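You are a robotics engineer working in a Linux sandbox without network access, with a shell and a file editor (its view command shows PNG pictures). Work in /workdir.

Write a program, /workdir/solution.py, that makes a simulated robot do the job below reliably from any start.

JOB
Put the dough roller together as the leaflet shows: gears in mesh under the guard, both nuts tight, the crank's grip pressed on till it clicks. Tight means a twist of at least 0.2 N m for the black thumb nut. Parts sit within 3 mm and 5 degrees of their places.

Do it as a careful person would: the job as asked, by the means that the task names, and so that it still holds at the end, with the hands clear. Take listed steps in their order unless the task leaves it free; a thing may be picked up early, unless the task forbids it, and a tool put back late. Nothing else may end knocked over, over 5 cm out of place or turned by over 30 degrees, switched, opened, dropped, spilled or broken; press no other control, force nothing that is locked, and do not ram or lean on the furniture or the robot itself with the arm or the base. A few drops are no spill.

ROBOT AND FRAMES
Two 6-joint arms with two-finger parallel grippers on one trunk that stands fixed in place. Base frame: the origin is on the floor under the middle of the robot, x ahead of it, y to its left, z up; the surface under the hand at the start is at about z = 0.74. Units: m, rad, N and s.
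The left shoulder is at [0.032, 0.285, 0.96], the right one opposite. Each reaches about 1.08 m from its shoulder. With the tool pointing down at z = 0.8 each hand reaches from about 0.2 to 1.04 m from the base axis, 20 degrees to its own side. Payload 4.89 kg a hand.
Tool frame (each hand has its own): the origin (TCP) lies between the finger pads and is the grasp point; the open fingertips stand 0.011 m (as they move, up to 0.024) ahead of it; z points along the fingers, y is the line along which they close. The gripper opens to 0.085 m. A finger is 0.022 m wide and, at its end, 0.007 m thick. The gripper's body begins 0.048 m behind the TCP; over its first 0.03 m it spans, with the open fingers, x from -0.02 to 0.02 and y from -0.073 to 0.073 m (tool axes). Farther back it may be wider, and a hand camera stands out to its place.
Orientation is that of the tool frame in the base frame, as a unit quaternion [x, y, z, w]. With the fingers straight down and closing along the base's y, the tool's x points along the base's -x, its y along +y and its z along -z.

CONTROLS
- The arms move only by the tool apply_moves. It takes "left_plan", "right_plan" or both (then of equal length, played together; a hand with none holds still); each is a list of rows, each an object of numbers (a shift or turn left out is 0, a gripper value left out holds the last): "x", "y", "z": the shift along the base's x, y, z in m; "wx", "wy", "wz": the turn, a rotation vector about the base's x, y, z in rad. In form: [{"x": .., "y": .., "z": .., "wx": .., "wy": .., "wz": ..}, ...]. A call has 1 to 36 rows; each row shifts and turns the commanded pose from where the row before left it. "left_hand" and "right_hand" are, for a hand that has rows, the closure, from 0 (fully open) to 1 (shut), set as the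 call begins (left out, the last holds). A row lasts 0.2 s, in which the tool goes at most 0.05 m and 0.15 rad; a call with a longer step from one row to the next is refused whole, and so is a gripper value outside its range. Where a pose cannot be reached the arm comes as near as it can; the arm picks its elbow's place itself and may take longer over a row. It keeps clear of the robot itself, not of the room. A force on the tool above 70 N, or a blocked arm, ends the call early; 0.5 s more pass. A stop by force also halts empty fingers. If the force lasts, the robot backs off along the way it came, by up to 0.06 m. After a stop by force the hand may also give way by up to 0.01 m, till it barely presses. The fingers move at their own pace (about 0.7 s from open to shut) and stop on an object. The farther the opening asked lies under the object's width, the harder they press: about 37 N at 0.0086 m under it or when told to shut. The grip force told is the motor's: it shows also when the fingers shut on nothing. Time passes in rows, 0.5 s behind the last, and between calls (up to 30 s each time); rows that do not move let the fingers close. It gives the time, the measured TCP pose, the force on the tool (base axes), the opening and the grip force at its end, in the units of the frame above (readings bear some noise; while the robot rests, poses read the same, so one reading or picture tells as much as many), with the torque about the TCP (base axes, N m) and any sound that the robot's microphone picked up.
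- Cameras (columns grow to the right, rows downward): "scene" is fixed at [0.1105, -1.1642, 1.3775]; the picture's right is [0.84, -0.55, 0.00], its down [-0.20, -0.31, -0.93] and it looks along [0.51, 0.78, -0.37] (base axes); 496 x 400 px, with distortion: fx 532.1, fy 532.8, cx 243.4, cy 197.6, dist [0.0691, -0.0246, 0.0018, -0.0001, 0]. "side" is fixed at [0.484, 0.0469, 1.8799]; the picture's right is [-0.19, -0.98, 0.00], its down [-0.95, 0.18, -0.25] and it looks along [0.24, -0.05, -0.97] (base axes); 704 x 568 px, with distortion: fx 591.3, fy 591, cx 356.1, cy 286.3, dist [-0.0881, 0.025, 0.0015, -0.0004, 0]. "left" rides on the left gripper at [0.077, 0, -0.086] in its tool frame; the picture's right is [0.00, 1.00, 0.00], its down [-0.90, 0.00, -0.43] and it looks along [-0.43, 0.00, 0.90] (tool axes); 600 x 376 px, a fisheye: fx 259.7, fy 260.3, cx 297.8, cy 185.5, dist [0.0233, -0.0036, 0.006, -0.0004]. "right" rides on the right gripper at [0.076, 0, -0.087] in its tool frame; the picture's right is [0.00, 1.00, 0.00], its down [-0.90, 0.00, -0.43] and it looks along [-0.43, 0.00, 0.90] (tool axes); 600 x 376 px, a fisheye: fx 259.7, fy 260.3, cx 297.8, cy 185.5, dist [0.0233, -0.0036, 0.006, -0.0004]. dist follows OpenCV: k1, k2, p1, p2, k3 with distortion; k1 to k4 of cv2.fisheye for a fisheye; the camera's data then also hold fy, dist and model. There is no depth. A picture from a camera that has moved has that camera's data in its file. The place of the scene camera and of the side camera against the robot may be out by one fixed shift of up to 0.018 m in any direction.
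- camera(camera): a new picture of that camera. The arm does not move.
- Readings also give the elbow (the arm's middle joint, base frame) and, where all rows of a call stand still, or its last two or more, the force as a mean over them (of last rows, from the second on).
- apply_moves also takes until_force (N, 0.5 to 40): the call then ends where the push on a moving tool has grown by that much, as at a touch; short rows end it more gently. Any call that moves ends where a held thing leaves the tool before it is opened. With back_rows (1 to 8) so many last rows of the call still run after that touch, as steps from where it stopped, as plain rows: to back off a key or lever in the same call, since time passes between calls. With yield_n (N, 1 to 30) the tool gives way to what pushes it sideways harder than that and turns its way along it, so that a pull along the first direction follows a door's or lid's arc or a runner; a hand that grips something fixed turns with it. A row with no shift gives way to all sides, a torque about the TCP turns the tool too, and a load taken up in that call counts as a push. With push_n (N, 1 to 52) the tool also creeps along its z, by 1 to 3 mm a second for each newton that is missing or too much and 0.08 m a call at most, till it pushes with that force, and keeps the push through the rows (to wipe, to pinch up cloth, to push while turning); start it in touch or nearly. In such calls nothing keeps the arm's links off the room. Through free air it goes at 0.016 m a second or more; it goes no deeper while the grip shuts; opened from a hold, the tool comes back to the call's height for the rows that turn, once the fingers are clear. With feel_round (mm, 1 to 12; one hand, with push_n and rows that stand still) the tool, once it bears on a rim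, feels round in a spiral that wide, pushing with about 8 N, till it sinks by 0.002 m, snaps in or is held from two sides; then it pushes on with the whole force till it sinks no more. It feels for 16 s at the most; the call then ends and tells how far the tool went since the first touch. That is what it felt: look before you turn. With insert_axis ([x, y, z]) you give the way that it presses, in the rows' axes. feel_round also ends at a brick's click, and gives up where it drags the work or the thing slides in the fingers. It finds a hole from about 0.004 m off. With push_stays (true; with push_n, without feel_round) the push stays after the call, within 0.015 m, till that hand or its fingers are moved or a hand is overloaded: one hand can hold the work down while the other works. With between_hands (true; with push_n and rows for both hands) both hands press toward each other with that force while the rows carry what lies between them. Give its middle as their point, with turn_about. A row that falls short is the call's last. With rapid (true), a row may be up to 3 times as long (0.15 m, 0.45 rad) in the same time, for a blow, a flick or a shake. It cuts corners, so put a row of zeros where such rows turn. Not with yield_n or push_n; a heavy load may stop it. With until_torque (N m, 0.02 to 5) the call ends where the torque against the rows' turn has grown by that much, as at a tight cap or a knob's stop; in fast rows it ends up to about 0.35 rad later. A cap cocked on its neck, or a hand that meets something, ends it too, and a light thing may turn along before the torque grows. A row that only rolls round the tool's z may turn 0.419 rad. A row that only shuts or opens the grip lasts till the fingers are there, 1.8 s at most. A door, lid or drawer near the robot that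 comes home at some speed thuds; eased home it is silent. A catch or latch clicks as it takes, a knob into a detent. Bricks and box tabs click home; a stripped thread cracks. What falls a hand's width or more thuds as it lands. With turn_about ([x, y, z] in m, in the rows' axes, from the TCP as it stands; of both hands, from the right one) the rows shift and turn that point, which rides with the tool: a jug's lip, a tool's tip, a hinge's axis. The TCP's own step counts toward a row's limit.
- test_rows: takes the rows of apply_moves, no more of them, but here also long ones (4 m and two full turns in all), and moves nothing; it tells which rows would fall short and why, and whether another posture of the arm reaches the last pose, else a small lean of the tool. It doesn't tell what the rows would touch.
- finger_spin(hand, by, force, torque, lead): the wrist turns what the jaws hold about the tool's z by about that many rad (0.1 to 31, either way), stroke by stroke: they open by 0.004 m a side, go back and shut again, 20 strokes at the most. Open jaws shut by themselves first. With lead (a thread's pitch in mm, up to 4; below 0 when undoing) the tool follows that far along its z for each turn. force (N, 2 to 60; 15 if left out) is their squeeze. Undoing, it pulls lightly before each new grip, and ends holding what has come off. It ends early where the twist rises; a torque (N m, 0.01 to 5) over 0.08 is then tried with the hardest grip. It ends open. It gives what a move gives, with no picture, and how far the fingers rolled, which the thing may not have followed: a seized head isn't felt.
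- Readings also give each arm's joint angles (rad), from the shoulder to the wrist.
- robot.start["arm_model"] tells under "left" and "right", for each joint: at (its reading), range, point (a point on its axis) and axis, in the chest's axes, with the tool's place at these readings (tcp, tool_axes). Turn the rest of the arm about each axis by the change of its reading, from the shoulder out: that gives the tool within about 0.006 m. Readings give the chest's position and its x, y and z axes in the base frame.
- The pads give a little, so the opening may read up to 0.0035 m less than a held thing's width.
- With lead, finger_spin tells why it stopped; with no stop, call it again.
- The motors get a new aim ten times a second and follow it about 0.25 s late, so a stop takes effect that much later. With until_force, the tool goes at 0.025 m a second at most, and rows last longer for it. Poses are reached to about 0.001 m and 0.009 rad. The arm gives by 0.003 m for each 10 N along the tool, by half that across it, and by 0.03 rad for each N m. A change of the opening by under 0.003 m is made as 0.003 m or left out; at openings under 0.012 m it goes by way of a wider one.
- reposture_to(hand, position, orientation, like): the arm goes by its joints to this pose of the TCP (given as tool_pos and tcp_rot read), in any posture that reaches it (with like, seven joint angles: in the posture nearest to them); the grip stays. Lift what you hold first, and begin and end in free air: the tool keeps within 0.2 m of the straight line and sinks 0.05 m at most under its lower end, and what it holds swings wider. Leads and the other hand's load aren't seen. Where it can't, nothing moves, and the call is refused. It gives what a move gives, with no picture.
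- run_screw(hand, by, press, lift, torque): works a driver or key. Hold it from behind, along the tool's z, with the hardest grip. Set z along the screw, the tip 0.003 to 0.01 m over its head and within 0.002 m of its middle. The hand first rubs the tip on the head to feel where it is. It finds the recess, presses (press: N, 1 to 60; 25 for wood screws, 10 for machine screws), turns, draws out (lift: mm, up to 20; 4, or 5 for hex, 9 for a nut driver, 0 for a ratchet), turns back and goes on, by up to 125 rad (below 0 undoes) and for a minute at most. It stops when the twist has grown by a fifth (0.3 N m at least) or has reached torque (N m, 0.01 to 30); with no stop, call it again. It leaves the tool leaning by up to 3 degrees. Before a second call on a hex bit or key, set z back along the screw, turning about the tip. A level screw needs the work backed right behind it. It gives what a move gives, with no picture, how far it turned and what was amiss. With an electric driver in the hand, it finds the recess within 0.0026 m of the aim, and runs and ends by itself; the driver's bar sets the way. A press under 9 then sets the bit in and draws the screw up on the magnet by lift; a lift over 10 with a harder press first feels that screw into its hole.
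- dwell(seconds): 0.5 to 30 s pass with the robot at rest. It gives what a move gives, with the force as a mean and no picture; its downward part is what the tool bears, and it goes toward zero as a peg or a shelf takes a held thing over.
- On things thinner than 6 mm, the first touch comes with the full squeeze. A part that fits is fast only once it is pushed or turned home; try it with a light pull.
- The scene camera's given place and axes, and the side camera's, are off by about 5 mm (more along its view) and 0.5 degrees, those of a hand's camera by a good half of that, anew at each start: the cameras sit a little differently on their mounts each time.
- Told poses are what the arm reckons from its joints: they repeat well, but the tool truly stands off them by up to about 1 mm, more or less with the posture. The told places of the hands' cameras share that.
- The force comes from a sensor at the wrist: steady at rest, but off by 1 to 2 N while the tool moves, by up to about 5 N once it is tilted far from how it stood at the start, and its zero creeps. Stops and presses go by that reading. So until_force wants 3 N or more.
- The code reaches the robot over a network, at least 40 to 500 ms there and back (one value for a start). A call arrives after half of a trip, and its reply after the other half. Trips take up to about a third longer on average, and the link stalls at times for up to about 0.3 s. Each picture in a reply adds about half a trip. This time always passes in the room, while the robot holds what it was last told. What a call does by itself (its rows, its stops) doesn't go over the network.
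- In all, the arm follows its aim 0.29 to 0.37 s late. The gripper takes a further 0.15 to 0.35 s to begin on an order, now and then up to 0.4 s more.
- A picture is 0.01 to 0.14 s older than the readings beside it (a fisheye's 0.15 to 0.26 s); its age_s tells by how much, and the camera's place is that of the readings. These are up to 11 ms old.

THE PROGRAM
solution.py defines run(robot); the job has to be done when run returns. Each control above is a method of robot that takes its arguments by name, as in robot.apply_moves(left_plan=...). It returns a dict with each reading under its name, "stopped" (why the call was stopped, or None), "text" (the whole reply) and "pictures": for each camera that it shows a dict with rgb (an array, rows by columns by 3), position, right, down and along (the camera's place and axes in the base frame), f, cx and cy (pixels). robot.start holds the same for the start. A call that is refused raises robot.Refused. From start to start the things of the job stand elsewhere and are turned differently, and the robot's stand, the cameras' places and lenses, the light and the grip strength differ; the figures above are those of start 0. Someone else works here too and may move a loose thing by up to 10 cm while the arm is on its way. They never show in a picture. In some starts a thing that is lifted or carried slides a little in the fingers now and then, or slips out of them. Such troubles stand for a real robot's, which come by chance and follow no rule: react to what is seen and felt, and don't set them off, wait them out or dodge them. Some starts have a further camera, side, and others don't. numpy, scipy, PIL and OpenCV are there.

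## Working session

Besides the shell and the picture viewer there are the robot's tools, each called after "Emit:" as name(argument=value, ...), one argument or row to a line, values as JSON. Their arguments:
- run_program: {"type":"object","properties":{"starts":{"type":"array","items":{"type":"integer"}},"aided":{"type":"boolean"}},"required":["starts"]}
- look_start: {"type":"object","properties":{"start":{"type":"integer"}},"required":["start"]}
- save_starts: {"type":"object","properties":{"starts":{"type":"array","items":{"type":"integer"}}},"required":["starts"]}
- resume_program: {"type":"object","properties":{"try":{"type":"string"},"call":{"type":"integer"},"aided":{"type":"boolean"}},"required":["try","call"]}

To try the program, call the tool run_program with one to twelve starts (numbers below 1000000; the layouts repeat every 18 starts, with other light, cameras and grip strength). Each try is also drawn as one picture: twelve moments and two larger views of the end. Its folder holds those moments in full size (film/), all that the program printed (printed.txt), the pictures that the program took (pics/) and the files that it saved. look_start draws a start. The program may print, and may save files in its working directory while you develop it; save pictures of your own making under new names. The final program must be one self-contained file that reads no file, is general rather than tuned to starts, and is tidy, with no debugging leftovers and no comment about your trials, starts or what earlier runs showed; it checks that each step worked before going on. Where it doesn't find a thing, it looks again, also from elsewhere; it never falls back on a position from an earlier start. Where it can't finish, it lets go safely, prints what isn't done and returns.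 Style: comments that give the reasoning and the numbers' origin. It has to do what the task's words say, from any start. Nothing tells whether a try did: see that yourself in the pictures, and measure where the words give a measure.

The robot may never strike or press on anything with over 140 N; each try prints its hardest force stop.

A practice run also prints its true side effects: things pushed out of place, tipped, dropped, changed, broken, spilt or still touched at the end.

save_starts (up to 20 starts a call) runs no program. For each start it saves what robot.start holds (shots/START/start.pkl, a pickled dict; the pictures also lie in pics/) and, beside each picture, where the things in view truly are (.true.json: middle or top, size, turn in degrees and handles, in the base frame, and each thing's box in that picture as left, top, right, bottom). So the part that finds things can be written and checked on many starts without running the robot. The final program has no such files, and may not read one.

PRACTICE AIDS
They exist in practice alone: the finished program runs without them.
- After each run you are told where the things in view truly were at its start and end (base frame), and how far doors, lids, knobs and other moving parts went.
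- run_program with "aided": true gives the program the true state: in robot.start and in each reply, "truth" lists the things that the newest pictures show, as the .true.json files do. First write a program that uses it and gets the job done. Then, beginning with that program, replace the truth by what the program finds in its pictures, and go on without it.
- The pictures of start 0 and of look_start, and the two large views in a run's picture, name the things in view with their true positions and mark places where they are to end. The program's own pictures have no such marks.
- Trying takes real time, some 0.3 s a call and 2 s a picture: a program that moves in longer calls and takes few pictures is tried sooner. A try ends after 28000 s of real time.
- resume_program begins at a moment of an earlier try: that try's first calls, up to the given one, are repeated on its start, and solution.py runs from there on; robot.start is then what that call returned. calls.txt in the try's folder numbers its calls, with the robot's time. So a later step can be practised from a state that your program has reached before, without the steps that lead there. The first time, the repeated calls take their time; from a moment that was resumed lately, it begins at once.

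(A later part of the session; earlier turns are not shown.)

```bash
cd /workdir && cat src/q_job.py
```

```text
# ---------------------------------------------------------------------------------------------
# The job
# ---------------------------------------------------------------------------------------------

class Job:
    ATTEMPTS = 2
    # The push (N) at which a loose fit counts as blocked or as seated. Parts slide in the fingers at 19 N.
    SEATING_FORCE = 8.0
    # Half as much again as the job asks for, as the wrist's reading errs by some hundredths (N m).
    NUT_TORQUE = 0.3
    # Push fits take up to 45 N.
    PRESSING_FORCE, HOLDING_FORCE = 52.0, 30.0

    def __init__(self, robot):
        self.arms, self.world = Arms(robot), World()
        self.kinds, self.mover = self.world.kinds, Mover(self.arms, self.world)
        self.eyes = Eyes(self.arms, self.world, self.mover)
        self.handler = Handler(self.arms, self.world, self.mover, self.eyes)
        self.places = leaflet_places(self.kinds)
        self.clicked = False

    def place_of(self, kind):
        return next(place for place in self.places if place.kind is kind)

    def persist(self, step, *arguments):
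        """Repeats a step after a setback, with empty hands and the frame measured anew."""
        for attempt in range(self.ATTEMPTS):
            try:
                if attempt:
                    self.handler.empty_hands()
                    self.eyes.inspect(self.world.frame)
                return step(*arguments)
            except Setback:
                if attempt == self.ATTEMPTS - 1:
                    raise

    def prepare(self):
        for hand in HANDS:
            rise = max(0, Eyes.SURVEY_HEIGHT - self.arms.aim[hand][2, 3])
            self.arms.slide(hand, moved(self.arms.aim[hand], rise * EZ), 0.04)
        self.eyes.take_stock(self.eyes.get_bearings())

    def work(self):
        self.prepare()
        self.persist(Siting(self.handler, self.places).arrange)
        for place in self.places:
            if not place.filled:
                self.persist(self.fill, place)
        self.persist(self.press_grip)

    def start_of(self, thing, place):
        """The stop at which a part is taken. One that is stuck on its way in comes out the same way."""
        frame, items = self.world.frame.pose, self.world.items(thing)
        off = apply(inverse(frame), thing.middle) - apply(place.seat, thing.kind.shape.middle)
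        if np.linalg.norm(np.cross(off, place.out)) < 0.008 and abs(off @ place.out) < place.way[-1] @ place.out:
            return Stop(thing.kind, thing.pose, items, (place.way - off) @ frame[:3, :3].T)
        return Stop(thing.kind, thing.pose, items)

    def fill(self, place):
        """Brings a part to its place, setting it down and taking it anew on the way if need be."""
        world = self.world
        if place.kind is self.kinds.crank:
            # The drive roller turns by some degrees as it settles into its seats.
            place.seat = DRIVE_SEAT @ turn(EX, self.eyes.hexagon_roll()) @ CRANK_ON_DRIVE
        if place.thing is None:
            goal = place.stop(world.frame.pose, world.items())
            place.thing = min((thing for thing in world.loose if thing.kind is place.kind),
                              key=lambda thing: plan_carries(self.start_of(thing, place), [goal])[0])
        thing = place.thing
        for _ in range(5):
            self.eyes.inspect(thing)
            start, goal = self.start_of(thing, place), place.stop(world.frame.pose, world.items(thing))
            carry = self.handler.plan(thing, start, [goal])
            if carry is None:
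                raise Setback(f"no hand can bring the {thing.kind.name} to its place")
            _, stop, h, j = carry
            self.handler.take(thing, start, h, j)
            if stop is goal:
                return self.fit_in(place, HANDS[h], *goal.choice(h, j))
            self.handler.set_down(HANDS[h], stop)
        raise Setback(f"the {thing.kind.name} does not come to lie as it should")

    def fit_in(self, place, hand, target, play):
        """Lines the held part up by sight, puts it home, lets go, and looks whether it sits."""
        # The variant of the seat, under the part's symmetry, that the plan chose.
        variant = inverse(self.world.frame.pose @ place.seat) @ target

        def tool_for(off, twist=offset()):
            seat = moved(twisted(place.seat, twist), off)
            return self.world.frame.pose @ seat @ variant @ inverse(self.mover.loads[hand][1])

        self.mover.go(hand, tool_for(place.way[0]))
        try:
            self.line_up(place, hand, lambda: tool_for(place.way[0]))
            self.handler.guarded(hand, tool_for(place.way[1]))
            self.enter(place, hand, tool_for)
        except Setback:
            if self.handler.holds(hand):
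                depth = (self.arms.aim[hand] - tool_for(0))[:3, 3] @ self.world.frame.pose[:3, :3] @ place.out
                for off in place.way[::-1]:
                    if off @ place.out > depth:
                        self.arms.slide(hand, tool_for(off), 0.005)
            raise
        if place.kind is self.kinds.nut:
            self.screw(place, hand)
        if place.kind is self.kinds.crank:
            self.hang_crank(place, hand)
        self.handler.release(hand, play)
        self.check(place, hand)

    def line_up(self, place, hand, wanted):
        """Measures frame and part in one picture, and moves the tool to the pose that wanted() then gives."""
        for _ in range(3):
            view = self.mover.look(hand)
            self.eyes.locate_frame(view)
            self.eyes.locate_held(hand, view)
            if place.kind is self.kinds.grip:
                crank = self.place_of(self.kinds.crank).thing
                self.eyes.locate_fitted(crank, [view], (0.5, 0.3, 0.3, 3, 1, 1))
                place.seat = crank.seat @ GRIP_ON_CRANK
            corners = apply(self.mover.loads[hand][1], place.kind.shape.corners)
            miss = np.abs(apply(wanted(), corners) - apply(view.tool, corners)).max()
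            stopped = miss > 0.25 * MM and self.arms.settle(hand, wanted(), corners[:, 2].max())
            if stopped:
                raise Setback(stopped)
            if miss < 2 * MM:
                return

    def enter(self, place, hand, tool_for):
        """Feels the part in from the last point of its way. Where it is blocked, it tries beside."""
        for twist in place.tries:
            self.line_up(place, hand, lambda: tool_for(place.way[-1], twist))
            self.arms.slide(hand, tool_for(-3 * MM * place.out, twist), 1.5 * MM, until_force=self.SEATING_FORCE)
            if not self.handler.holds(hand):
                raise Setback(f"the {place.kind.name} has slipped")
            # The arm gives under the push, and the stop leaves the tool where it barely presses.
            short = (self.arms.tool(hand) - tool_for(0, twist))[:3, 3] @ self.world.frame.pose[:3, :3] @ place.out
            print(place.name, twist[:4] * 1e3, round(short * 1e3, 1), file=_LOG)
            if short < place.rest + 2.5 * MM:
                return
            self.arms.slide(hand, tool_for(place.way[-1], twist), 0.004)
        raise Setback(f"the {place.kind.name} does not go in")

    def screw(self, place, hand):
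        """Runs a nut down its stud, which takes some 13 turns, until it is tight."""
        for _ in range(6):
            stopped = self.arms.call("finger_spin", [hand], hand=hand, by=31, lead=1.0, torque=self.NUT_TORQUE)
            if "rose to the torque" in str(stopped):
                return

    def hang_crank(self, place, hand):
        """Turns the crank, and the rollers with it, until it hangs straight down as in the leaflet."""
        frame, in_hand = self.world.frame.pose, self.mover.loads[hand][1]
        place.seat = DRIVE_SEAT @ CRANK_ON_DRIVE
        crank = frame @ pose(place.seat[:3, :3], (inverse(frame) @ self.arms.aim[hand] @ in_hand)[:3, 3])
        poses = line_between(self.arms.aim[hand] @ in_hand, crank, 0.002, 0.03)
        self.arms.follow({hand: [T @ inverse(in_hand) for T in poses]})

    def check(self, place, hand):
        """Looks whether the part sits at its place: first from where the hand is, then from elsewhere."""
        thing, views = place.thing, [self.mover.look(hand)]
        thing.seat = inverse(self.world.frame.pose) @ thing.pose
        self.eyes.locate_frame(views[0])
        quality = self.eyes.locate_fitted(thing, views, (1, 1, 2, 3, 1.5, 1.5))
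        distance, angle = thing.kind.misfit(thing.seat, place.seat)
        if quality < Eyes.DOUBTFUL * thing.kind.clarity or distance > place.rest + 2.5 * MM or angle > 5:
            thing.seat = None
            raise Setback(f"the {thing.kind.name} does not sit at its place")

    def press_grip(self):
        """The fingers' friction is too weak for the push fit, so their tips push on the grip's end."""
        arms, world, place = self.arms, self.world, self.place_of(self.kinds.grip)
        _, pusher, tools = pressing_poses(world.frame.pose, place.thing.pose, world.items())
        inward = world.frame.pose[:3, 0]
        self.mover.park(OTHER[pusher])
        arms.open_to(pusher, 0)
        self.mover.go(pusher, moved(tools[pusher], -0.012 * inward) @ shift(z=-Stop.RUN_IN))
        self.handler.guarded(pusher, moved(tools[pusher], -0.012 * inward))
        rest = arms.force(pusher)
        arms.slide(pusher, moved(tools[pusher], 0.02 * inward), 1.5 * MM, until_force=6)
        for _ in range(20):
            arms.slide(pusher, moved(arms.aim[pusher], 1.2 * MM * inward))
            push = (rest - arms.force(pusher)) @ inward
            print(round(push, 1), (arms.tool(pusher) - tools[pusher])[:3, 3] @ world.frame.pose[:3, :3] * 1e3, arms.sounds, file=_LOG)
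            if push > self.PRESSING_FORCE:
                break
        arms.slide(pusher, moved(tools[pusher], -0.012 * inward), 0.004)
        self.handler.withdraw(pusher, 0.05)
        self.check(place, pusher)


def run(robot):
    job = Job(robot)
    try:
        job.work()
    except Setback as setback:
        print("Stopped:", setback)
```

```bash
cd /workdir && cat src/a_base.py src/b_shape.py src/c_grip.py src/d_view.py
```

```text
"""Puts the dough roller together in the order of its leaflet.

The hands' cameras do all the seeing. A survey finds the parts by their outlines and colours, and
pictures of the frame from many sides measure how each camera sits on its hand. From then on each
part is measured just before it is taken, and again in the hand, in one picture with the place it
goes to, so that the errors of arm and camera cancel. Every fit is felt going in and looked at
afterwards; a part that was moved, slid or fell is looked for anew and taken again.
"""

import contextlib
import functools
import itertools

import cv2
import numpy as np
from scipy import ndimage
from scipy.spatial import ConvexHull
from scipy.spatial.transform import Rotation

MM = 0.001
EX, EY, EZ = np.eye(3)
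HANDS = ("left", "right")
OTHER = {"left": "right", "right": "left"}
# The height of the table's top, from the robot's description.
FLOOR = 0.74


class Setback(Exception):
    """A step went wrong in a way that a fresh look and another attempt may mend."""


# ---------------------------------------------------------------------------------------------
# Poses: 4 x 4 matrices, in metres. Where it says so, a function takes stacks of them as well.
# ---------------------------------------------------------------------------------------------

def unit(v):
    v = np.asarray(v, float)
    return v / (np.linalg.norm(v, axis=-1, keepdims=True) + 1e-12)


def pose(rotation=None, position=(0, 0, 0)):
    T = np.eye(4)
    if rotation is not None:
        T[:3, :3] = rotation
    T[:3, 3] = position
    return T


def shift(x=0.0, y=0.0, z=0.0):
    return pose(None, (x, y, z))


def turn(axis, degrees):
    return pose(cv2.Rodrigues(np.radians(degrees) * np.asarray(axis, float))[0])


def inverse(T):
    return pose(T[:3, :3].T, -T[:3, :3].T @ T[:3, 3])


def apply(T, points):
    return np.asarray(points, float) @ T[:3, :3].T + T[:3, 3]


def moved(T, by):
    """T, or a stack, shifted in the outer axes."""
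    T = T.copy()
    T[..., :3, 3] += by
    return T


def twisted(T, twist):
    """T shifted by twist[:3] and turned about its own origin by twist[3:], in the outer axes."""
    return pose(cv2.Rodrigues(np.array(twist[3:], float))[0] @ T[:3, :3], T[:3, 3] + twist[:3])


def twist_between(A, B):
    return np.r_[B[:3, 3] - A[:3, 3], Rotation.from_matrix(B[:3, :3] @ A[:3, :3].T).as_rotvec()]


def gap_between(A, B):
    """Distance (m) and angle (degrees) between two poses."""
    twist = twist_between(A, B)
    return np.linalg.norm(twist[:3]), np.degrees(np.linalg.norm(twist[3:]))


def line_between(A, B, step, swing=0.14):
    """Evenly spaced poses after A up to B, at most step (m) and swing (rad) apart."""
    twist = twist_between(A, B)
    count = int(max(np.linalg.norm(twist[:3]) / step, np.linalg.norm(twist[3:]) / swing)) + 1
    return [twisted(A, twist * (k + 1) / count) for k in range(count)]


def axes_from(z, y):
    """The rotation with this z axis whose y axis lies nearest to the given one."""
    z = unit(z)
    x = unit(np.cross(y, z))
    return np.stack([x, np.cross(z, x), z], 1)


def levelled(T):
    """T turned by the least angle that makes its z axis point straight up."""
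    return twisted(T, np.r_[0, 0, 0, np.cross(T[:3, 2], EZ)])


# ---------------------------------------------------------------------------------------------
# Shapes: unions of convex solids. They are given in mm and kept in metres.
# ---------------------------------------------------------------------------------------------

def along_axis(u, v, w, axis):
    """Points from section coordinates (u, v) and a run w along the axis 'x', 'y' or 'z'."""
    u, v, w = np.broadcast_arrays(u, v, w)
    return np.stack({"x": (w, u, v), "y": (u, w, v), "z": (u, v, w)}[axis], -1) * MM


class Solid:
    """A convex body with its straight edges, its round edges and, if turned, its mantle."""

    def __init__(self, corners, lines=(), rings=(), mantle=None):
        self.corners, self.lines, self.rings, self.mantle = corners, lines, rings, mantle
        planes = ConvexHull(corners).equations
        self.planes = planes[np.unique(planes.round(5) + 0.0, axis=0, return_index=True)[1]]


def prism(section, start, end, axis="z"):
    u, v = np.array(section, float).T
    low, high = along_axis(u, v, start, axis), along_axis(u, v, end, axis)
    before, after = unit(low - np.roll(low, 1, 0)), unit(np.roll(low, -1, 0) - low)
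    sharp = (before * after).sum(1) < 0.8
    lines = [*zip(low, np.roll(low, 1, 0)), *zip(high, np.roll(high, 1, 0)),
             *zip(low[sharp], high[sharp])]
    return Solid(np.r_[low, high], lines)


def box(x0, x1, y0, y1, z0, z1):
    return prism([(x0, y0), (x1, y0), (x1, y1), (x0, y1)], z0, z1)


def rounded(x0, x1, y0, y1, radius):
    corners = [(x1 - radius, y1 - radius), (x0 + radius, y1 - radius),
               (x0 + radius, y0 + radius), (x1 - radius, y0 + radius)]
    return [(x + radius * np.cos(a), y + radius * np.sin(a))
            for k, (x, y) in enumerate(corners) for a in np.radians(90 * k + np.arange(4) * 30)]


def ring(radius, at, centre=(0, 0), axis="z"):
    return along_axis(*centre, at, axis), np.eye(3)["xyz".index(axis)], radius * MM


def lathe(profile, centre=(0, 0), axis="z", creases=(0, -1)):
    """A convex turned body from (run, radius) pairs; creases tells which of them show as edges."""
    run, radius = np.array(profile, float).T
    angle = np.arange(12)[:, None] * np.pi / 6
    corners = along_axis(centre[0] + radius * np.cos(angle), centre[1] + radius * np.sin(angle),
                         run, axis).reshape(-1, 3)
    rings = [ring(r, w, centre, axis) for w, r in profile]
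    return Solid(corners, (), [rings[k] for k in creases], rings)


def stack_planes(solids):
    """All planes as one array (solid, face, 4), padded with planes that hold everything."""
    planes = np.zeros((len(solids), max(len(s.planes) for s in solids), 4))
    planes[..., 3] = -10.0
    for row, solid in zip(planes, solids):
        row[:len(solid.planes)] = solid.planes
    return planes


class Shape:
    """Solids, plus sample points on the edges and mantles that a camera can make out."""

    def __init__(self, solids, holes=(), step=2.0):
        self.solids, self.planes = solids, stack_planes(solids)
        self.corners = np.concatenate([s.corners for s in solids])
        self.low, self.high = self.corners.min(0), self.corners.max(0)
        self.middle = (self.low + self.high) / 2
        self.radius = np.linalg.norm(self.corners - self.middle, axis=1).max()
        self.boxes = [((s.corners.min(0) + s.corners.max(0)) / 2, np.ptp(s.corners, axis=0) / 2) for s in solids]
        self.step = step * MM
        self._sample_edges(holes)
        self._sample_mantles()

    def _spread(self, length):
        count = max(1, int(length / self.step + 0.4))
        return (np.arange(count)[:, None] + 0.5) / count

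    def _ring_samples(self, centre, axis, radius):
        u, v = np.roll(axis, 1), np.roll(axis, 2)
        angle = 2 * np.pi * self._spread(max(2 * np.pi * radius, 12 * self.step))
        return np.c_[centre + radius * (np.cos(angle) * u + np.sin(angle) * v),
                     np.cos(angle) * v - np.sin(angle) * u]

    def _sample_edges(self, holes):
        straight = [np.zeros((0, 6))]
        for a, b in (line for s in self.solids for line in s.lines):
            points = a + (b - a) * self._spread(np.linalg.norm(b - a))
            straight.append(np.c_[points, np.tile(unit(b - a), (len(points), 1))])
        straight = np.concatenate(straight)
        # An edge that lies in a flat face of the union, or inside it, does not show.
        u = unit(np.cross(straight[:, 3:], (0.31, 0.52, 0.8)))
        v = np.cross(straight[:, 3:], u)
        filled = sum(self.distance(straight[:, :3] + 0.2 * MM * (np.cos(a) * u + np.sin(a) * v)) < 0
                     for a in np.arange(16) * np.pi / 8)
        rings = [r for s in self.solids for r in s.rings] + list(holes)
        self.edges = np.concatenate([straight[(filled != 8) & (filled < 14)]]
                                    + [self._ring_samples(*r) for r in rings])

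    def _sample_mantles(self):
        rows = [np.zeros((0, 8))]
        for mantle in (s.mantle for s in self.solids if s.mantle):
            for (a, axis, ra), (b, _, rb) in zip(mantle, mantle[1:]):
                run = (b - a) @ axis
                t = self._spread(abs(run))
                rows.append(np.c_[a + (b - a) * t, np.tile(axis, (len(t), 1)), ra + (rb - ra) * t,
                                  np.full(len(t), (rb - ra) / run)])
        self.mantles = np.concatenate(rows)

    def distance(self, points):
        """Distance to the nearest face plane: exact before a face, too small beside a corner."""
        flat = self.planes.reshape(-1, 4)
        heights = (flat[:, :3] @ points.T + flat[:, 3:]).reshape(*self.planes.shape[:2], -1)
        return heights.max(1).min(0)

    def outline(self, eye):
        """Points and tangents of all edges, and of the mantles' outlines as seen from eye."""
        centre, axis, radius, slope = np.split(self.mantles, [3, 6, 7], 1)
        run = ((eye - centre) * axis).sum(1, keepdims=True)
        across = eye - centre - run * axis
        cosine = (radius + slope * run) / (np.linalg.norm(across, axis=1, keepdims=True) + 1e-9)
        real = np.abs(cosine[:, 0]) < 0.98
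        u = unit(across)
        v = np.cross(axis, u) * np.sqrt(np.maximum(0, 1 - cosine ** 2))
        rows = [np.c_[centre + radius * out, unit(axis + slope * out)][real]
                for out in (cosine * u + v, cosine * u - v)]
        return np.split(np.concatenate([self.edges] + rows), 2, 1)

    def hides(self, eye, points, grow=-0.15 * MM):
        """Whether the line from eye to each point passes through the shape, grown by so much."""
        hidden = np.zeros(len(points), bool)
        sight = points - eye
        nearest = np.clip(sight @ (self.middle - eye) / (sight ** 2).sum(1), 0, 1)
        close = np.linalg.norm(eye + nearest[:, None] * sight - self.middle, axis=1) < self.radius + 0.005
        if close.any():
            flat = self.planes.reshape(-1, 4).astype(np.float32)
            rate = flat[:, :3] @ sight[close].T.astype(np.float32) + np.float32(1e-12)
            meet = -(flat[:, :3] @ eye + flat[:, 3] - grow).astype(np.float32)[:, None] / rate
            size = (*self.planes.shape[:2], -1)
            enter = np.where(rate < 0, meet, 0).reshape(size).max(1)
            leave = np.where(rate > 0, meet, 1).reshape(size).min(1)
            hidden[close] = (np.maximum(enter, 0) < np.minimum(leave, 1)).any(0)
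        return hidden


def finger_lead(opening):
    """How far the fingertips stand ahead of the TCP. The fingers swing on 57.5 mm links, which
    gives the 11 mm (open) to 24 mm (nearly shut) of the robot's description."""
    return (np.sqrt(57.5 ** 2 - (opening / MM / 2 - 5.5) ** 2) - 33.0) * MM


def link(a, b, radius, half_width):
    a, b = np.array(a, float), np.array(b, float)
    run = unit(b - a) * radius
    side = np.array([-run[1], run[0]])
    return prism([a - run + side, b + run + side, b + run - side, a - run - side], -half_width, half_width, "x")


_GRIPPERS = {}


def gripper_shape(opening):
    """The gripper in its tool frame, as it hides things from its own camera."""
    key = int(round(opening / (0.5 * MM)))
    if key not in _GRIPPERS:
        inner, tip = key / 4, finger_lead(key * 0.5 * MM) / MM
        solids = [box(-30, 30, -38, 38, -140, -66)]
        for s in (1, -1):
            solids += [box(-11, 11, s * inner, s * (inner + 7.5), tip - 37.5, tip),
                       link((s * (inner + 8), tip - 24), (s * (inner + 8), tip - 44), 6, 8),
                       link((s * (inner + 8), tip - 44), (s * (inner + 25.5), tip - 51), 6.5, 14),
                       link((s * 13, -77.5), (s * (inner + 7.5), tip - 44.5), 6, 19.5),
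                       link((s * (55 + inner / 6), -64 - inner * 0.56), (s * (inner + 25.5), tip - 51), 6, 14)]
        _GRIPPERS[key] = Shape(solids, step=6)
    return _GRIPPERS[key]


# ---------------------------------------------------------------------------------------------
# Pictures, and fitting shapes to their edges
# ---------------------------------------------------------------------------------------------

class View:
    """One picture. Its camera is the told one, corrected by the mount that was measured for it."""

    def __init__(self, name, picture, mounts, tool=None, opening=None, known=()):
        """known holds the (shape, pose) items that are known to stand on the table."""
        self.name, self.mounts, self.tool, self.opening, self.known = name, mounts, tool, opening, known
        self.rgb = np.asarray(picture["rgb"])
        axes = np.stack([picture[k] for k in ("right", "down", "along")], 1)
        self.told = pose(Rotation.from_matrix(axes).as_matrix(), picture["position"])
        self.focal = np.array([picture["f"], picture.get("fy", picture["f"])])
        self.centre = np.array([picture["cx"], picture["cy"]])
        self.dist = np.r_[picture.get("dist", ()), np.zeros(5)]
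        self.fisheye = picture.get("model") == "fisheye"
        self.slack = np.eye(4)
        self.smooth = cv2.GaussianBlur(self.rgb.astype(np.float32), (0, 0), 0.7)
        self._colours = {}

    def open_pixels(self):
        """1 where the picture shows the room, 0 where it shows the own hand or the lens's rim."""
        rows, columns = np.indices(self.rgb.shape[:2])
        mask = self.inside(np.dstack([columns, rows])).astype(np.uint8)
        for solid in gripper_shape(self.opening).solids:
            outline = cv2.convexHull(self.project(apply(self.tool, solid.corners)).astype(np.int32))
            cv2.fillConvexPoly(mask, outline, 0)
        return cv2.erode(mask, np.ones((11, 11)))

    def table_colour(self):
        """The commonest of the bright, warm colours below the camera: that of the table's top."""
        x, y = np.meshgrid(*[np.linspace(-0.8, 0.8, 40)] * 2)
        eye, rays = self.camera[:3, 3], np.c_[x.ravel(), y.ravel(), -np.ones(x.size)] + 0.5 * self.camera[:3, 2]
        points = eye + rays * (FLOOR - eye[2]) / rays[:, 2:]
        bare = self.free(points, self.known)
        pixels = self.project(points[bare] if bare.sum() > 30 else points)[None]
        colours = self.sample(self.smooth, pixels)[self.sample(self.open_pixels, pixels, cv2.INTER_NEAREST) > 0]
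        light = colours[:, 1]
        colours = colours[light >= 0.72 * np.percentile(light, 85)]
        warmth = (colours[:, 0] + 8) / (colours[:, 2] + 8)
        return np.median(colours[warmth >= np.percentile(warmth, 85) - 0.1], 0)

    @property
    def worth(self):
        """A picture in which the table is blown out shows little of the pale parts."""
        return 1 - 0.8 * ramp(self.table_colour[1], 235, 253)

    def colour(self, name):
        if name not in self._colours:
            self._colours[name] = (255 * colour_match(name, self.smooth, self.table_colour)).astype(np.uint8)
        return self._colours[name]

    @property
    def camera(self):
        return self.told @ self.mounts[self.name] @ self.slack

    def project(self, points):
        x, y, z = np.moveaxis(apply(inverse(self.camera), points), -1, 0)
        k = self.dist
        if self.fisheye:
            radius = np.hypot(x, y) + 1e-12
            angle = np.arctan2(radius, z)
            a2 = np.minimum(angle, 1.4) ** 2
            scale = angle * (1 + a2 * (k[0] + a2 * (k[1] + a2 * (k[2] + a2 * k[3])))) / radius
            return np.stack([x * scale, y * scale], -1) * self.focal + self.centre
        x, y = x / np.maximum(z, 1e-3), y / np.maximum(z, 1e-3)
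        r2 = np.minimum(x * x + y * y, 1.2)
        scale = 1 + r2 * (k[0] + r2 * (k[1] + r2 * k[4]))
        return np.stack([x * scale + 2 * k[2] * x * y + k[3] * (r2 + 2 * x * x),
                         y * scale + 2 * k[3] * x * y + k[2] * (r2 + 2 * y * y)], -1) * self.focal + self.centre

    def pixels_per_metre(self, point):
        return self.focal[0] / np.linalg.norm(point - self.camera[:3, 3])

    def inside(self, pixels, margin=4):
        height, width = self.rgb.shape[:2]
        u, v = pixels[..., 0], pixels[..., 1]
        good = (u > margin) & (u < width - 1 - margin) & (v > margin) & (v < height - 1 - margin)
        if self.fisheye:  # the lens's image circle just fills the picture's width
            good &= np.linalg.norm(pixels - self.centre, axis=-1) < 0.485 * width - margin
        return good

    def sample(self, image, pixels, how=cv2.INTER_LINEAR):
        pixels = pixels.astype(np.float32)
        return cv2.remap(image, pixels[..., 0], pixels[..., 1], how, borderMode=cv2.BORDER_REPLICATE)

    def free(self, points, others):
        """Whether points show in the picture, past the own gripper and the (shape, pose) others."""
        eye = self.camera[:3, 3]
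        good = self.inside(self.project(points))
        blockers = [(shape, T, 0.3 * MM) for shape, T in others]
        if self.tool is not None:
            blockers.append((gripper_shape(self.opening), self.tool, 1.2 * MM))
        for shape, T, grow in blockers:
            back = inverse(T)
            good[good] = ~shape.hides(apply(back, eye), apply(back, points[good]), grow)
        return good

    def visible_edges(self, shape, T, others=()):
        """The shape's edge samples that show here, with their tangents, in the shape's frame."""
        eye = apply(inverse(T), self.camera[:3, 3])
        points, tangents = shape.outline(eye)
        good = np.abs((unit(points - eye) * tangents).sum(1)) < 0.96
        good[good] = self.free(apply(T, points[good]), others)
        good[good] = ~shape.hides(eye, points[good])
        return points[good], tangents[good]

    def edge_frames(self, points, tangents):
        """Pixels, edge normals, and how far each edge moves along its normal per metre of shift."""
        pixels = self.project(points[:, None] + np.r_[np.zeros((1, 3)), 1e-5 * np.eye(3)])
        rates = (pixels[:, 1:] - pixels[:, :1]) / 1e-5
        along = unit(np.einsum("nk,nkj->nj", tangents, rates))
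        normals = np.c_[-along[:, 1], along[:, 0]]
        return pixels[:, 0], normals, np.einsum("nkj,nj->nk", rates, normals)

    def find_edges(self, pixels, normals, reach):
        """The offset (px) of the likeliest edge along each normal, and its strength from 0 to 1."""
        stride = 0.5
        count = int(np.ceil((reach + 1.5) / stride))
        offsets = np.arange(-count, count + 1) * stride
        line = pixels[:, None] + offsets[:, None] * normals[:, None]
        side = 1.2 * np.c_[normals[:, 1], -normals[:, 0]][:, None]
        left, middle, right = (self.sample(self.smooth, line + s * side, cv2.INTER_CUBIC) for s in (-1, 0, 1))
        profile = (left + middle + right) / 3
        slope = np.linalg.norm(profile[:, 2:] - profile[:, :-2], axis=2)
        sideways = np.linalg.norm(right - left, axis=2)[:, 2:-2] / 2.4
        before, here, after = slope[:, :-2], slope[:, 1:-1], slope[:, 2:]
        # An edge counts where it peaks, stands out of the grain and runs the way the model's does.
        strength = here ** 2 / (here ** 2 + 6.0 ** 2 + (2.5 * sideways) ** 2) * ((here >= before) & (here > after))
        merit = strength * (here + 1e-3) ** 0.3 * np.exp(-0.5 * (offsets[2:-2] / (0.7 * reach)) ** 2)
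        pick = np.arange(len(pixels)), merit.argmax(1)
        bend = np.minimum(before[pick] - 2 * here[pick] + after[pick], -1e-6)
        fine = np.clip(0.5 * (before[pick] - after[pick]) / bend, -0.5, 0.5)
        return offsets[2:-2][pick[1]] + fine * stride, strength[pick]

    def edge_terms(self, T, edges, reach):
        """Least-squares terms of edges at pose T: base-frame points, rates, offsets and weights."""
        points = apply(T, edges[0])
        pixels, normals, rates = self.edge_frames(points, edges[1] @ T[:3, :3].T)
        return (points, rates, *self.find_edges(pixels, normals, reach))


def twist_rows(points, rates, origin):
    return np.c_[rates, np.cross(points - origin, rates)]


def robust_step(rows, offsets, strength, scale, prior, pull):
    """A step that fits the offsets, disregarding those that stay far off (Geman-McClure weights)."""
    step = np.zeros(rows.shape[1])
    for width in (2.0 * scale, 1.4 * scale, scale, scale):
        weight = strength / (1 + ((offsets - rows @ step) / width) ** 2) ** 2
        normal = (rows.T * weight) @ rows + np.diag(prior)
        step = np.linalg.solve(normal, (rows.T * weight) @ offsets + prior * pull)
    return step, normal


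def fit(shape, T, views, others, give, reaches, axes=np.eye(3), pivot=None):
    """The pose near T at which the shape's edges best match the views'.

    give holds how far T may be off along (mm) and about (degrees) the three axes, which pass
    through the shape's middle or a pivot in its frame. reaches holds how far (mm) edges are
    looked for in each round."""
    basis = np.kron(np.eye(2), axes)
    # Neighbouring samples err alike, so each counts as if it were 1.5 px off, not 0.3.
    prior = (1.5 / (np.asarray(give, float) * np.repeat([MM, np.pi / 180], 3))) ** 2
    middle = shift(*(shape.middle if pivot is None else pivot))
    start, seen_at, edges = T @ middle, None, []
    for reach in reaches:
        if seen_at is None or np.abs(apply(T, shape.corners) - apply(seen_at, shape.corners)).max() > 1.5 * MM:
            seen_at, edges = T, [(view, view.visible_edges(shape, T, others)) for view in views]
        origin, terms = (T @ middle)[:3, 3], []
        for view, samples in edges:
            if len(samples[0]):
                pixels = float(np.clip(reach * MM * view.pixels_per_metre(origin), 2, 14))
                points, rates, offsets, strength = view.edge_terms(T, samples, pixels)
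                scale = max(0.5, pixels / 3)
                terms.append(np.c_[twist_rows(points, rates, origin) @ basis, offsets, strength, 0 * offsets + scale])
        if not terms:
            break
        terms = np.concatenate(terms)
        step, _ = robust_step(terms[:, :6], *terms[:, 6:].T, prior, twist_between(T @ middle, start) @ basis)
        T = twisted(T @ middle, basis @ step) @ inverse(middle)
    return T


def edge_support(shape, T, view, others):
    """How well the picture bears out each of the shape's visible edge samples, from 0 to 1."""
    samples = view.visible_edges(shape, T, others)
    if not len(samples[0]):
        return np.zeros(0)
    _, _, offsets, strength = view.edge_terms(T, samples, 2.5)
    return strength / (1 + (offsets / 1.1) ** 4)
```

```bash
cd /workdir && cat src/e_parts.py src/f_kinds.py src/h_arms.py
```

```text
# ---------------------------------------------------------------------------------------------
# The parts. All sizes (mm) were measured by fitting these shapes to close-up pictures.
# The frame's origin is on the table midway between the posts; its x runs to the gears' end.
# ---------------------------------------------------------------------------------------------

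BASE_TOP, LEDGE, POST_TOP, STUD_TOP = 14.0, 104.0, 166.0, 186.5
POST_X, STUD_Y = 82.0, 20.0
# Heights at which the fitted parts come to rest.
DRIVE_AXIS, BRONZE_FOOT, TOP_AXIS = 98.1, 104.8, 133.8
KEEPER_FOOT, PLATE_FOOT, NUT_FOOT = 140.8, 166.7, 174.9
HUB_FACE, CRANK_THROW, CRANK_THICKNESS, GRIP_LENGTH = -94.0, 68.0, 9.0, 55.9


def notched(side, seat, top, half_width, chamfer, x0, x1):
    """One side of a shaft's seat: a wall with a chamfered lip and a bevel at its foot."""
    wall = [(6.4, seat), (half_width, seat), (half_width, top), (6.4 + chamfer, top), (6.4, top - chamfer)]
    bevel = [(6.4, seat), (3.0, seat), (6.4, seat + 3.4)]
    return [prism([(side * y, z) for y, z in section], x0, x1, "x") for section in (wall, bevel)]


def frame_shape():
    solids = [prism(rounded(-97.8, 129.8, -94.9, 94.9, 11.5), 0, BASE_TOP + 0.1),
              box(98.6, 113.6, -23.9, 23.9, BASE_TOP + 0.1, 28.3),
              box(118.9, 124.2, -20, 20, BASE_TOP + 0.1, 28.3)]
    for s in (1, -1):
        x0, x1 = s * 75.4, s * 88.6
        solids += [box(x0, x1, -27.85, 27.85, BASE_TOP + 0.1, 91.3),
                   lathe([(POST_TOP, 3), (STUD_TOP - 1, 3), (STUD_TOP, 2)], (s * POST_X, -s * STUD_Y), creases=(2,))]
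        for t in (1, -1):
            prong = [(12.1, LEDGE), (27.85, LEDGE), (27.85, POST_TOP), (14.1, POST_TOP), (12.1, POST_TOP - 2)]
            solids += [prism([(t * y, z) for y, z in prong], x0, x1, "x"),
                       lathe([(BASE_TOP, 4.9), (26, 4.9), (29, 3.1)], (s * 45, t * 60), creases=(0, 1)),
                       *notched(t, 91.3, LEDGE, 27.85, 2, x0, x1)]
    return Shape(solids, step=3)


def hexagon():
    """The drive roller's end, 10 mm across its flats, up to the chamfer at its tip."""
    corner = np.arange(6) * np.pi / 3
    return prism(5.8 * np.c_[np.cos(corner), np.sin(corner)], -113.5, HUB_FACE, "x")


def roller_shape(drive):
    """Along x as in the frame. A tooth points along z; so does a flat of the drive roller's hexagon."""
    solids = [lathe([(-71.6, 15.9), (-70.7, 16.9), (70.7, 16.9), (71.6, 15.9)], axis="x", creases=(1, 2)),
              lathe([(71.6, 6), (96.9, 6)], axis="x"),
              lathe([(HUB_FACE if drive else -92.3, 6), (-71.6, 6)], axis="x"),
              lathe([(96.9, 14), (106.9, 14)], axis="x", creases=())]
    solids += [hexagon()] * drive
    tooth = np.array([(13.5, -2.6), (17, -2.3), (20.2, -0.7), (20.2, 0.7), (17, 2.3), (13.5, 2.6)])
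    solids += [prism(tooth @ turn(EZ, 30 * k)[:2, :2], 96.9, 106.9, "x") for k in range(12)]
    return Shape(solids, step=2.5)


def block_shape(height, seat=None):
    solids = [box(-10.45, 10.45, -11.25, 11.25, 0, seat or height)]
    for t in (1, -1):
        solids += [box(s * 7.55, s * 10.45, t * 11.25, t * 17.15, 0, height) for s in (1, -1)]
        if seat:
            solids += notched(t, seat, height, 11.25, 2.6, -10.45, 10.45)
    return Shape(solids, step=1.5)


def guard_shape():
    """Open below and toward -x."""
    return Shape([box(7.5, 10.5, -27.4, 27.4, 0, 146), box(-10.5, 7.5, -24.4, 24.4, 143, 146),
                  box(-10.5, 7.5, 24.4, 27.4, 0, 146), box(-10.5, 7.5, -27.4, -24.4, 0, 146)], step=3)


def plate_shape():
    return Shape([prism(rounded(-91.9, 91.9, -28, 28, 4), 0, 8)],
                 [ring(radius, z, (s * POST_X, -s * STUD_Y)) for s in (1, -1) for z, radius in ((8, 3.4), (0, 4.5))],
                 step=2.5)


def nut_shape():
    return Shape([lathe([(5, 12.95), (14.4, 12.95)]), lathe([(0, 7.8), (5, 7.8)], creases=(0,))],
                 [ring(3.5, 14.4), ring(4.0, 0)], step=1.5)


def dough_table_shape():
    return Shape([box(-64.9, 64.9, -26, 26, 0, 3), box(-64.9, 64.9, -26, 26, 95.5, 98.5),
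                  box(64.9, 68.9, -26, 26, 0, 116), box(-68.9, -64.9, -26, 26, 0, 116)],
                 [ring(5.4, z, (s * 45, 0)) for s in (1, -1) for z in (0, 3)], step=3)


def crank_shape():
    """The hub's socket opens toward -z; the arm runs along x."""
    return Shape([lathe([(0, 11.95), (21.8, 11.95), (22.6, 11.15)], creases=(0, 1)),
                  box(10, 61.5, -7, 7, 0, 8.8), lathe([(0, 9), (8.8, 9)], (CRANK_THROW, 0)),
                  lathe([(8.8, 4), (38.7, 4), (39.7, 3)], (CRANK_THROW, 0), creases=(0, 2))], step=1.5)


def grip_shape():
    """The bore opens toward -z."""
    return Shape([lathe([(0, 8.95), (32, 11.45), (49.8, 11.45), (GRIP_LENGTH, 7.85)])], [ring(4.3, 0)], step=1.5)


def rack_shape():
    """The board under the rollers, which lie along its x."""
    chocks = [box(x - 5, x + 5, y - 20, y + 20, 8, 17) for x in (-50, 50) for y in (-36, 36)]
    return Shape([box(-75, 75, -65, 65, 0, 8)] + chocks, step=5)


def plate_board_shape():
    """The board under the top plate, with two battens, and a holder at its +x end."""
    battens = [box(x - 6, x + 6, -27, 27, 8, 15.5) for x in (-105, 15)]
    return Shape([box(-150, 150, -33, 33, 0, 8), box(97, 127, -23, 23, 8, 28)] + battens, step=5)


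def on_leaflet(y, z, behind=0.0):
    """A point of the card, which leans back along +x by 30 degrees."""
    return (z - 5) * np.tan(np.radians(30)) + behind, y, z


def leaflet_shape():
    """The card on its foot. It is cut into strips, so that boxes fit it closely."""
    def strip(low, high):
        section = [on_leaflet(0, z, behind)[::2] for behind, z in ((0, low), (3, low), (3, high), (0, high))]
        return prism(section, -210, 210, "y")
    heights = np.linspace(5, 265, 9)
    return Shape([*map(strip, heights, heights[1:]), box(0, 193, -210, 210, 0, 5)], step=12)


# Where the leaflet's pictures show the frame's blue base, as (y, z).
LEAFLET_BLUES = [(160, 180), (82, 178), (0, 178), (-80, 178), (-160, 178), (160, 100), (82, 100), (0, 100),
                 (-82, 100), (-183, 118), (130, 45), (-165, 25), (-165, 63)]


class Kind:
    """A sort of thing: its shape, its colours, the ways it can lie, and its symmetries."""

    def __init__(self, name, shape, colour, clarity, downs=(-EZ,), turns=(np.eye(4),), perch=None, gold_from=None):
        """clarity is the quality that judge() usually gives the real thing; downs holds the directions
        that can point down; perch is the height (mm) at which it lies on its board."""
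        self.name, self.shape, self.clarity, self.turns = name, shape, clarity, np.array(turns)
        # Poses on a level surface, with the middle over the origin; the usual one comes first.
        self.rests = [self._resting(unit(down)) for down in downs]
        self.first_rest = self.rests[0] if perch is None else shift(*(-shape.middle[:2]), perch * MM)
        inner = self._inner_points()
        golden = inner[:, 0] > (np.inf if gold_from is None else gold_from * MM)
        self.patches = [(colour, inner[~golden])] + [("gold", inner[golden])] * bool(golden.any())
        self.grasps, self.widths, self.grasp_costs = np.zeros((0, 4, 4)), np.zeros(0), np.zeros(0)
        self.spheres = self._cover()

    def _resting(self, down):
        tilt = turn(unit(np.cross(down, -EZ)) if down[2] < 0.99 else EX, np.degrees(np.arccos(-down[2])))
        x, y, _ = apply(tilt, self.shape.middle)
        return shift(-x, -y, -apply(tilt, self.shape.corners)[:, 2].min()) @ tilt

    def footing(self, T):
        """The height of the surface that the thing would rest on at T."""
        return apply(T, self.shape.corners)[:, 2].min()

    def nearest_turn(self, T, like):
        """T under the symmetry that brings it nearest to the other pose."""
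        poses = T @ self.turns
        return poses[np.einsum("nij,ij->n", poses[:, :3, :3], like[:3, :3]).argmax()]

    def misfit(self, A, B):
        """Distance (m) and angle (degrees) between two poses; a round part's spin does not count."""
        middle = shift(*self.shape.middle)
        distance, angle = gap_between(self.nearest_turn(A, B) @ middle, B @ middle)
        if len(self.turns) > 4:
            axis = unit(twist_between(*self.turns[:2])[3:])
            angle = np.degrees(np.arccos(min(1, (A[:3, :3] @ axis) @ (B[:3, :3] @ axis))))
        return distance, angle

    def alike(self, A, B):
        distance, angle = gap_between(self.nearest_turn(A, B), B)
        return distance < 6 * MM and angle < 20

    def _inner_points(self):
        """Points spread through the solids: wherever they are seen from, they show the surface."""
        random = np.random.default_rng(0)
        total = sum(np.prod(half) for _, half in self.shape.boxes)
        points = np.concatenate([middle + half * random.uniform(-0.8, 0.8, (int(150 * np.prod(half) / total), 3))
                                 for middle, half in self.shape.boxes])
        return points[self.shape.distance(points) < 0]

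    def _cover(self):
        """Small spheres over the surface, by which a carried thing is kept clear of the others."""
        points = np.r_[self.shape.corners, self.shape.edges[:, :3], self.shape.outline(np.ones(3))[0]]
        cell = max(0.008, self.shape.radius / 6)
        points = points[np.unique(np.round(points / cell), axis=0, return_index=True)[1]]
        return np.c_[points, np.full(len(points), 2 * MM)]

    def pinch(self, point, across, width, bites, toward=-EZ, leans=range(-180, 180, 15), cost=0.0):
        """Adds the grasps that close across the given direction on a point (mm), with the fingertips
        each of the bites (mm) past it, leaning every way that leaves the hand clear of the part."""
        body = Obstacles(-1, [(self.shape, np.eye(4))])
        spheres = hand_spheres((width + 10) * MM)
        for lean, bite, side in itertools.product(leans, bites, (1, -1)):
            z = apply(turn(across, lean), toward)
            tcp = np.array(point) * MM + z * (bite * MM - finger_lead(width * MM))
            grasp = pose(axes_from(z, side * np.array(across)), tcp)
            if body.clearance(placed(grasp, spheres)) > 0.5 * MM or self.name.endswith("roller"):
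                self.grasps = np.r_[self.grasps, [grasp]]
                self.widths = np.r_[self.widths, width * MM]
                self.grasp_costs = np.r_[self.grasp_costs, cost + 0.12 * (max(bites) - bite)]


def spun(axis, count):
    return [turn(axis, 360 * k / count) for k in range(count)]


class Kinds:
    """All kinds. Grasp widths are the measured sizes; bites keep the fingertips off the neighbours."""

    def __init__(self):
        sides = (-EZ, EX, EY, EZ)
        self.frame = Kind("frame", frame_shape(), "blue", 0.6)
        self.leaflet = Kind("leaflet", leaflet_shape(), "pale", 0.35)
        self.leaflet.patches.append(("blue", MM * np.array([on_leaflet(y, z) for y, z in LEAFLET_BLUES])))
        self.rack = Kind("rollers' rack", rack_shape(), "wood", 0.4)
        self.board = Kind("plate's board", plate_board_shape(), "wood", 0.4)
        # On the table a roller lies on its gear and its body's far end, at a slope of 0.9 degrees.
        lying = [(-0.016, 0, -1)]
        self.drive = Kind("drive roller", roller_shape(True), "pale", 0.4, lying, spun(EX, 6), 28.8, gold_from=96)
        self.top = Kind("top roller", roller_shape(False), "pale", 0.4, lying, spun(EX, 12), 28.8, gold_from=96)
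        self.bronze = Kind("bronze block", block_shape(35.4, 22.8), "gold", 0.48, sides, spun(EZ, 2))
        self.keeper = Kind("keeper", block_shape(25), "dark", 0.5, sides[:3],
                           spun(EZ, 2) + [shift(z=25 * MM) @ turn(axis, 180) for axis in (EX, EY)])
        self.guard = Kind("guard", guard_shape(), "red", 0.68, (-EZ, -EX, EX, EY, -EY))
        self.plate = Kind("top plate", plate_shape(), "pale", 0.72, turns=spun(EZ, 2), perch=15.5)
        self.nut = Kind("thumb nut", nut_shape(), "dark", 0.72, (-EZ, EZ, EX), spun(EZ, 24))
        self.table = Kind("dough table", dough_table_shape(), "pale", 0.56, (-EZ, EY, EZ, EX), spun(EZ, 2))
        self.crank = Kind("crank", crank_shape(), "pale", 0.56, (-EZ, (0.044, 1, 0), (0.044, -1, 0)))
        # The grip lies on its cone, whose flank slopes by 2.5 in 32.
        self.grip = Kind("crank grip", grip_shape(), "brown", 0.7, ((32, 0, -2.5), -EZ, EZ), spun(EZ, 24))
        self._add_grasps()
        # The loose parts and their numbers, the plainest first: each one found is ruled out for the next.
        # Both rollers are looked for as the short one.
        self.stock = [(self.guard, 1), (self.plate, 1), (self.top, 2), (self.table, 2), (self.bronze, 2),
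                      (self.grip, 1), (self.nut, 2), (self.keeper, 2), (self.crank, 1)]
        self.fixtures = self.frame, self.leaflet, self.rack, self.board

    def _add_grasps(self):
        for s in (1, -1):
            self.frame.pinch((s * POST_X, s * STUD_Y, 150), EX, 13.2, [14], leans=range(-40, 41, 10))
        for roller, roll in itertools.product((self.drive, self.top), np.arange(-30, 31, 7.5)):
            # The gear draws the centre of mass about 12 mm toward its end.
            roller.pinch((12, 0, 0), turn(EX, roll)[:3, 1], 33.8, [9], -turn(EX, roll)[:3, 2], range(-45, 46, 15))
        for block, height in ((self.bronze, 35.4), (self.keeper, 25)):
            block.pinch((0, 0, height - 6), EX, 20.9, [1, 3, 6, 10], leans=range(-60, 61, 15))
            block.pinch((0, 0, height / 2), EX, 20.9, [3, 8], cost=1)
            block.pinch((0, 0, height / 2), EY, 34.3, [0, 5], cost=1)
        self.guard.pinch((0, 0, 134), EY, 54.8, [0, 6, 12], leans=range(-90, 91, 15))
        self.guard.pinch((0, 0, 80), EY, 54.8, [2, 6], cost=1)
        self.guard.pinch((0, 0, 134), EX, 21, [6, 12], leans=range(-90, 91, 15), cost=2)
        self.plate.pinch((0, 0, 4), EY, 56, [0, 2.5, 5, 8], leans=range(-45, 46, 15))
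        self.nut.pinch((0, 0, 9.7), EY, 25.9, [0, 2.5, 5])
        for x in (-66.9, 66.9):
            self.table.pinch((x, 0, 108), EX, 4, [2, 5, 8], leans=range(-45, 46, 15))
            for y in (-17, 17):
                self.table.pinch((x, y, 60), EX, 4, [8], cost=2)
        self.crank.pinch((0, 0, 13), EY, 23.9, [1, 4, 8, 11], leans=range(-60, 61, 15))
        self.crank.pinch((CRANK_THROW, 0, 28), EX, 8, [1, 5], cost=2)
        self.grip.pinch((0, 0, 38), EY, 22.9, [3, 6, 9])


# ---------------------------------------------------------------------------------------------
# Talking to the robot
# ---------------------------------------------------------------------------------------------

class Arms:
    """Moves the hands through absolute poses, and keeps the latest readings."""

    ROWS_PER_CALL = 36

    def __init__(self, robot):
        self.robot, self.reading = robot, robot.start
        self.aim = {hand: self.tool(hand) for hand in HANDS}
        self.sounds = []
        # How each camera sits on its hand as told (a mean, as single readings are rounded),
        # and the correction to that, which calibrate() measures.
        self.told_mounts = {hand: [] for hand in HANDS}
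        self.mounts = {hand: np.eye(4) for hand in HANDS}

    def tool(self, hand):
        return pose(Rotation.from_quat(self.reading[hand + "_tcp_rot"]).as_matrix(), self.reading[hand + "_tool_pos"])

    def joints(self, hand):
        q = joints_for(hand, self.tool(hand))
        return q if np.isfinite(q).all() else np.delete(self.reading[hand + "_joint angles"], 2)

    def opening(self, hand):
        return self.reading[hand + "_grip_width"]

    def force(self, hand):
        return np.array(self.reading[hand + "_wrist_force"])

    def call(self, control, hands, **arguments):
        """Runs a control that moves these hands; tells why it stopped, or None."""
        try:
            self.reading = getattr(self.robot, control)(**arguments)
        except self.robot.Refused as refusal:
            raise Setback(f"the robot refused: {refusal}") from refusal
        if self.reading.get("heard"):
            self.sounds.append(str(self.reading["heard"]))
        for hand in hands:
            # A stop, and any control that steers by itself, leaves the aim at the measured pose.
            if self.reading["stopped"] or control != "apply_moves":
                self.aim[hand] = self.tool(hand)
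        return self.reading["stopped"]

    def follow(self, paths, rest=2, **options):
        """Plays a list of poses for each hand, then rests so many rows, as the arm runs late."""
        paths = {hand: [*path, *[path[-1]] * rest] for hand, path in paths.items()}
        for first in range(0, max(map(len, paths.values())), self.ROWS_PER_CALL):
            plans, ends = {}, {}
            for hand, path in paths.items():
                part = [self.aim[hand], *path[first:first + self.ROWS_PER_CALL]]
                plans[hand + "_plan"] = [dict(zip(("x", "y", "z", "wx", "wy", "wz"), map(float, twist_between(a, b))))
                                         for a, b in zip(part, part[1:])]
                ends[hand] = part[-1]
            stopped = self.call("apply_moves", paths, **plans, **options)
            if stopped:
                return stopped
            self.aim.update(ends)
        return None

    def slide(self, hand, goal, step=0.025, **options):
        return self.follow({hand: line_between(self.aim[hand], goal, step)}, **options)

    def settle(self, hand, goal, lever=0.0):
        """Reaches goal as exactly as the arm can, for a point that far ahead of the TCP.

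        The arm ignores errors under 1 mm and 0.009 rad, but follows a larger step well. So the
        goal is approached from just beyond those bounds, and what is still missing is added."""
        aside = goal @ shift(z=-3 * MM) @ turn(EZ, 1.5)
        for _ in range(3):
            stopped = self.follow({hand: [*line_between(self.aim[hand], aside, 0.02), goal]})
            if stopped:
                return stopped
            miss = twist_between(goal, self.tool(hand))
            if np.linalg.norm(miss[:3] + np.cross(miss[3:], lever * goal[:3, 2])) < 0.45 * MM:
                break
            self.aim[hand] = self.tool(hand)
        return None

    def open_to(self, hand, width):
        """Sets the opening, and waits for the fingers, which may begin up to 0.75 s late."""
        if abs(width - self.opening(hand)) > 3 * MM:
            closure = float(np.clip(1 - width / FULL_OPENING, 0, 1))
            self.follow({hand: [self.aim[hand]]}, rest=4, **{hand + "_hand": closure})

    def look(self, hand, known):
        picture = self.robot.camera(camera=hand)["pictures"][hand]
        view = View(hand, picture, self.mounts, opening=self.opening(hand), known=known)
        self.told_mounts[hand].append(twist_between(CAMERA_ON_TOOL, inverse(self.tool(hand)) @ view.told))
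        view.tool = view.told @ inverse(twisted(CAMERA_ON_TOOL, np.median(self.told_mounts[hand], 0)))
        return view
```

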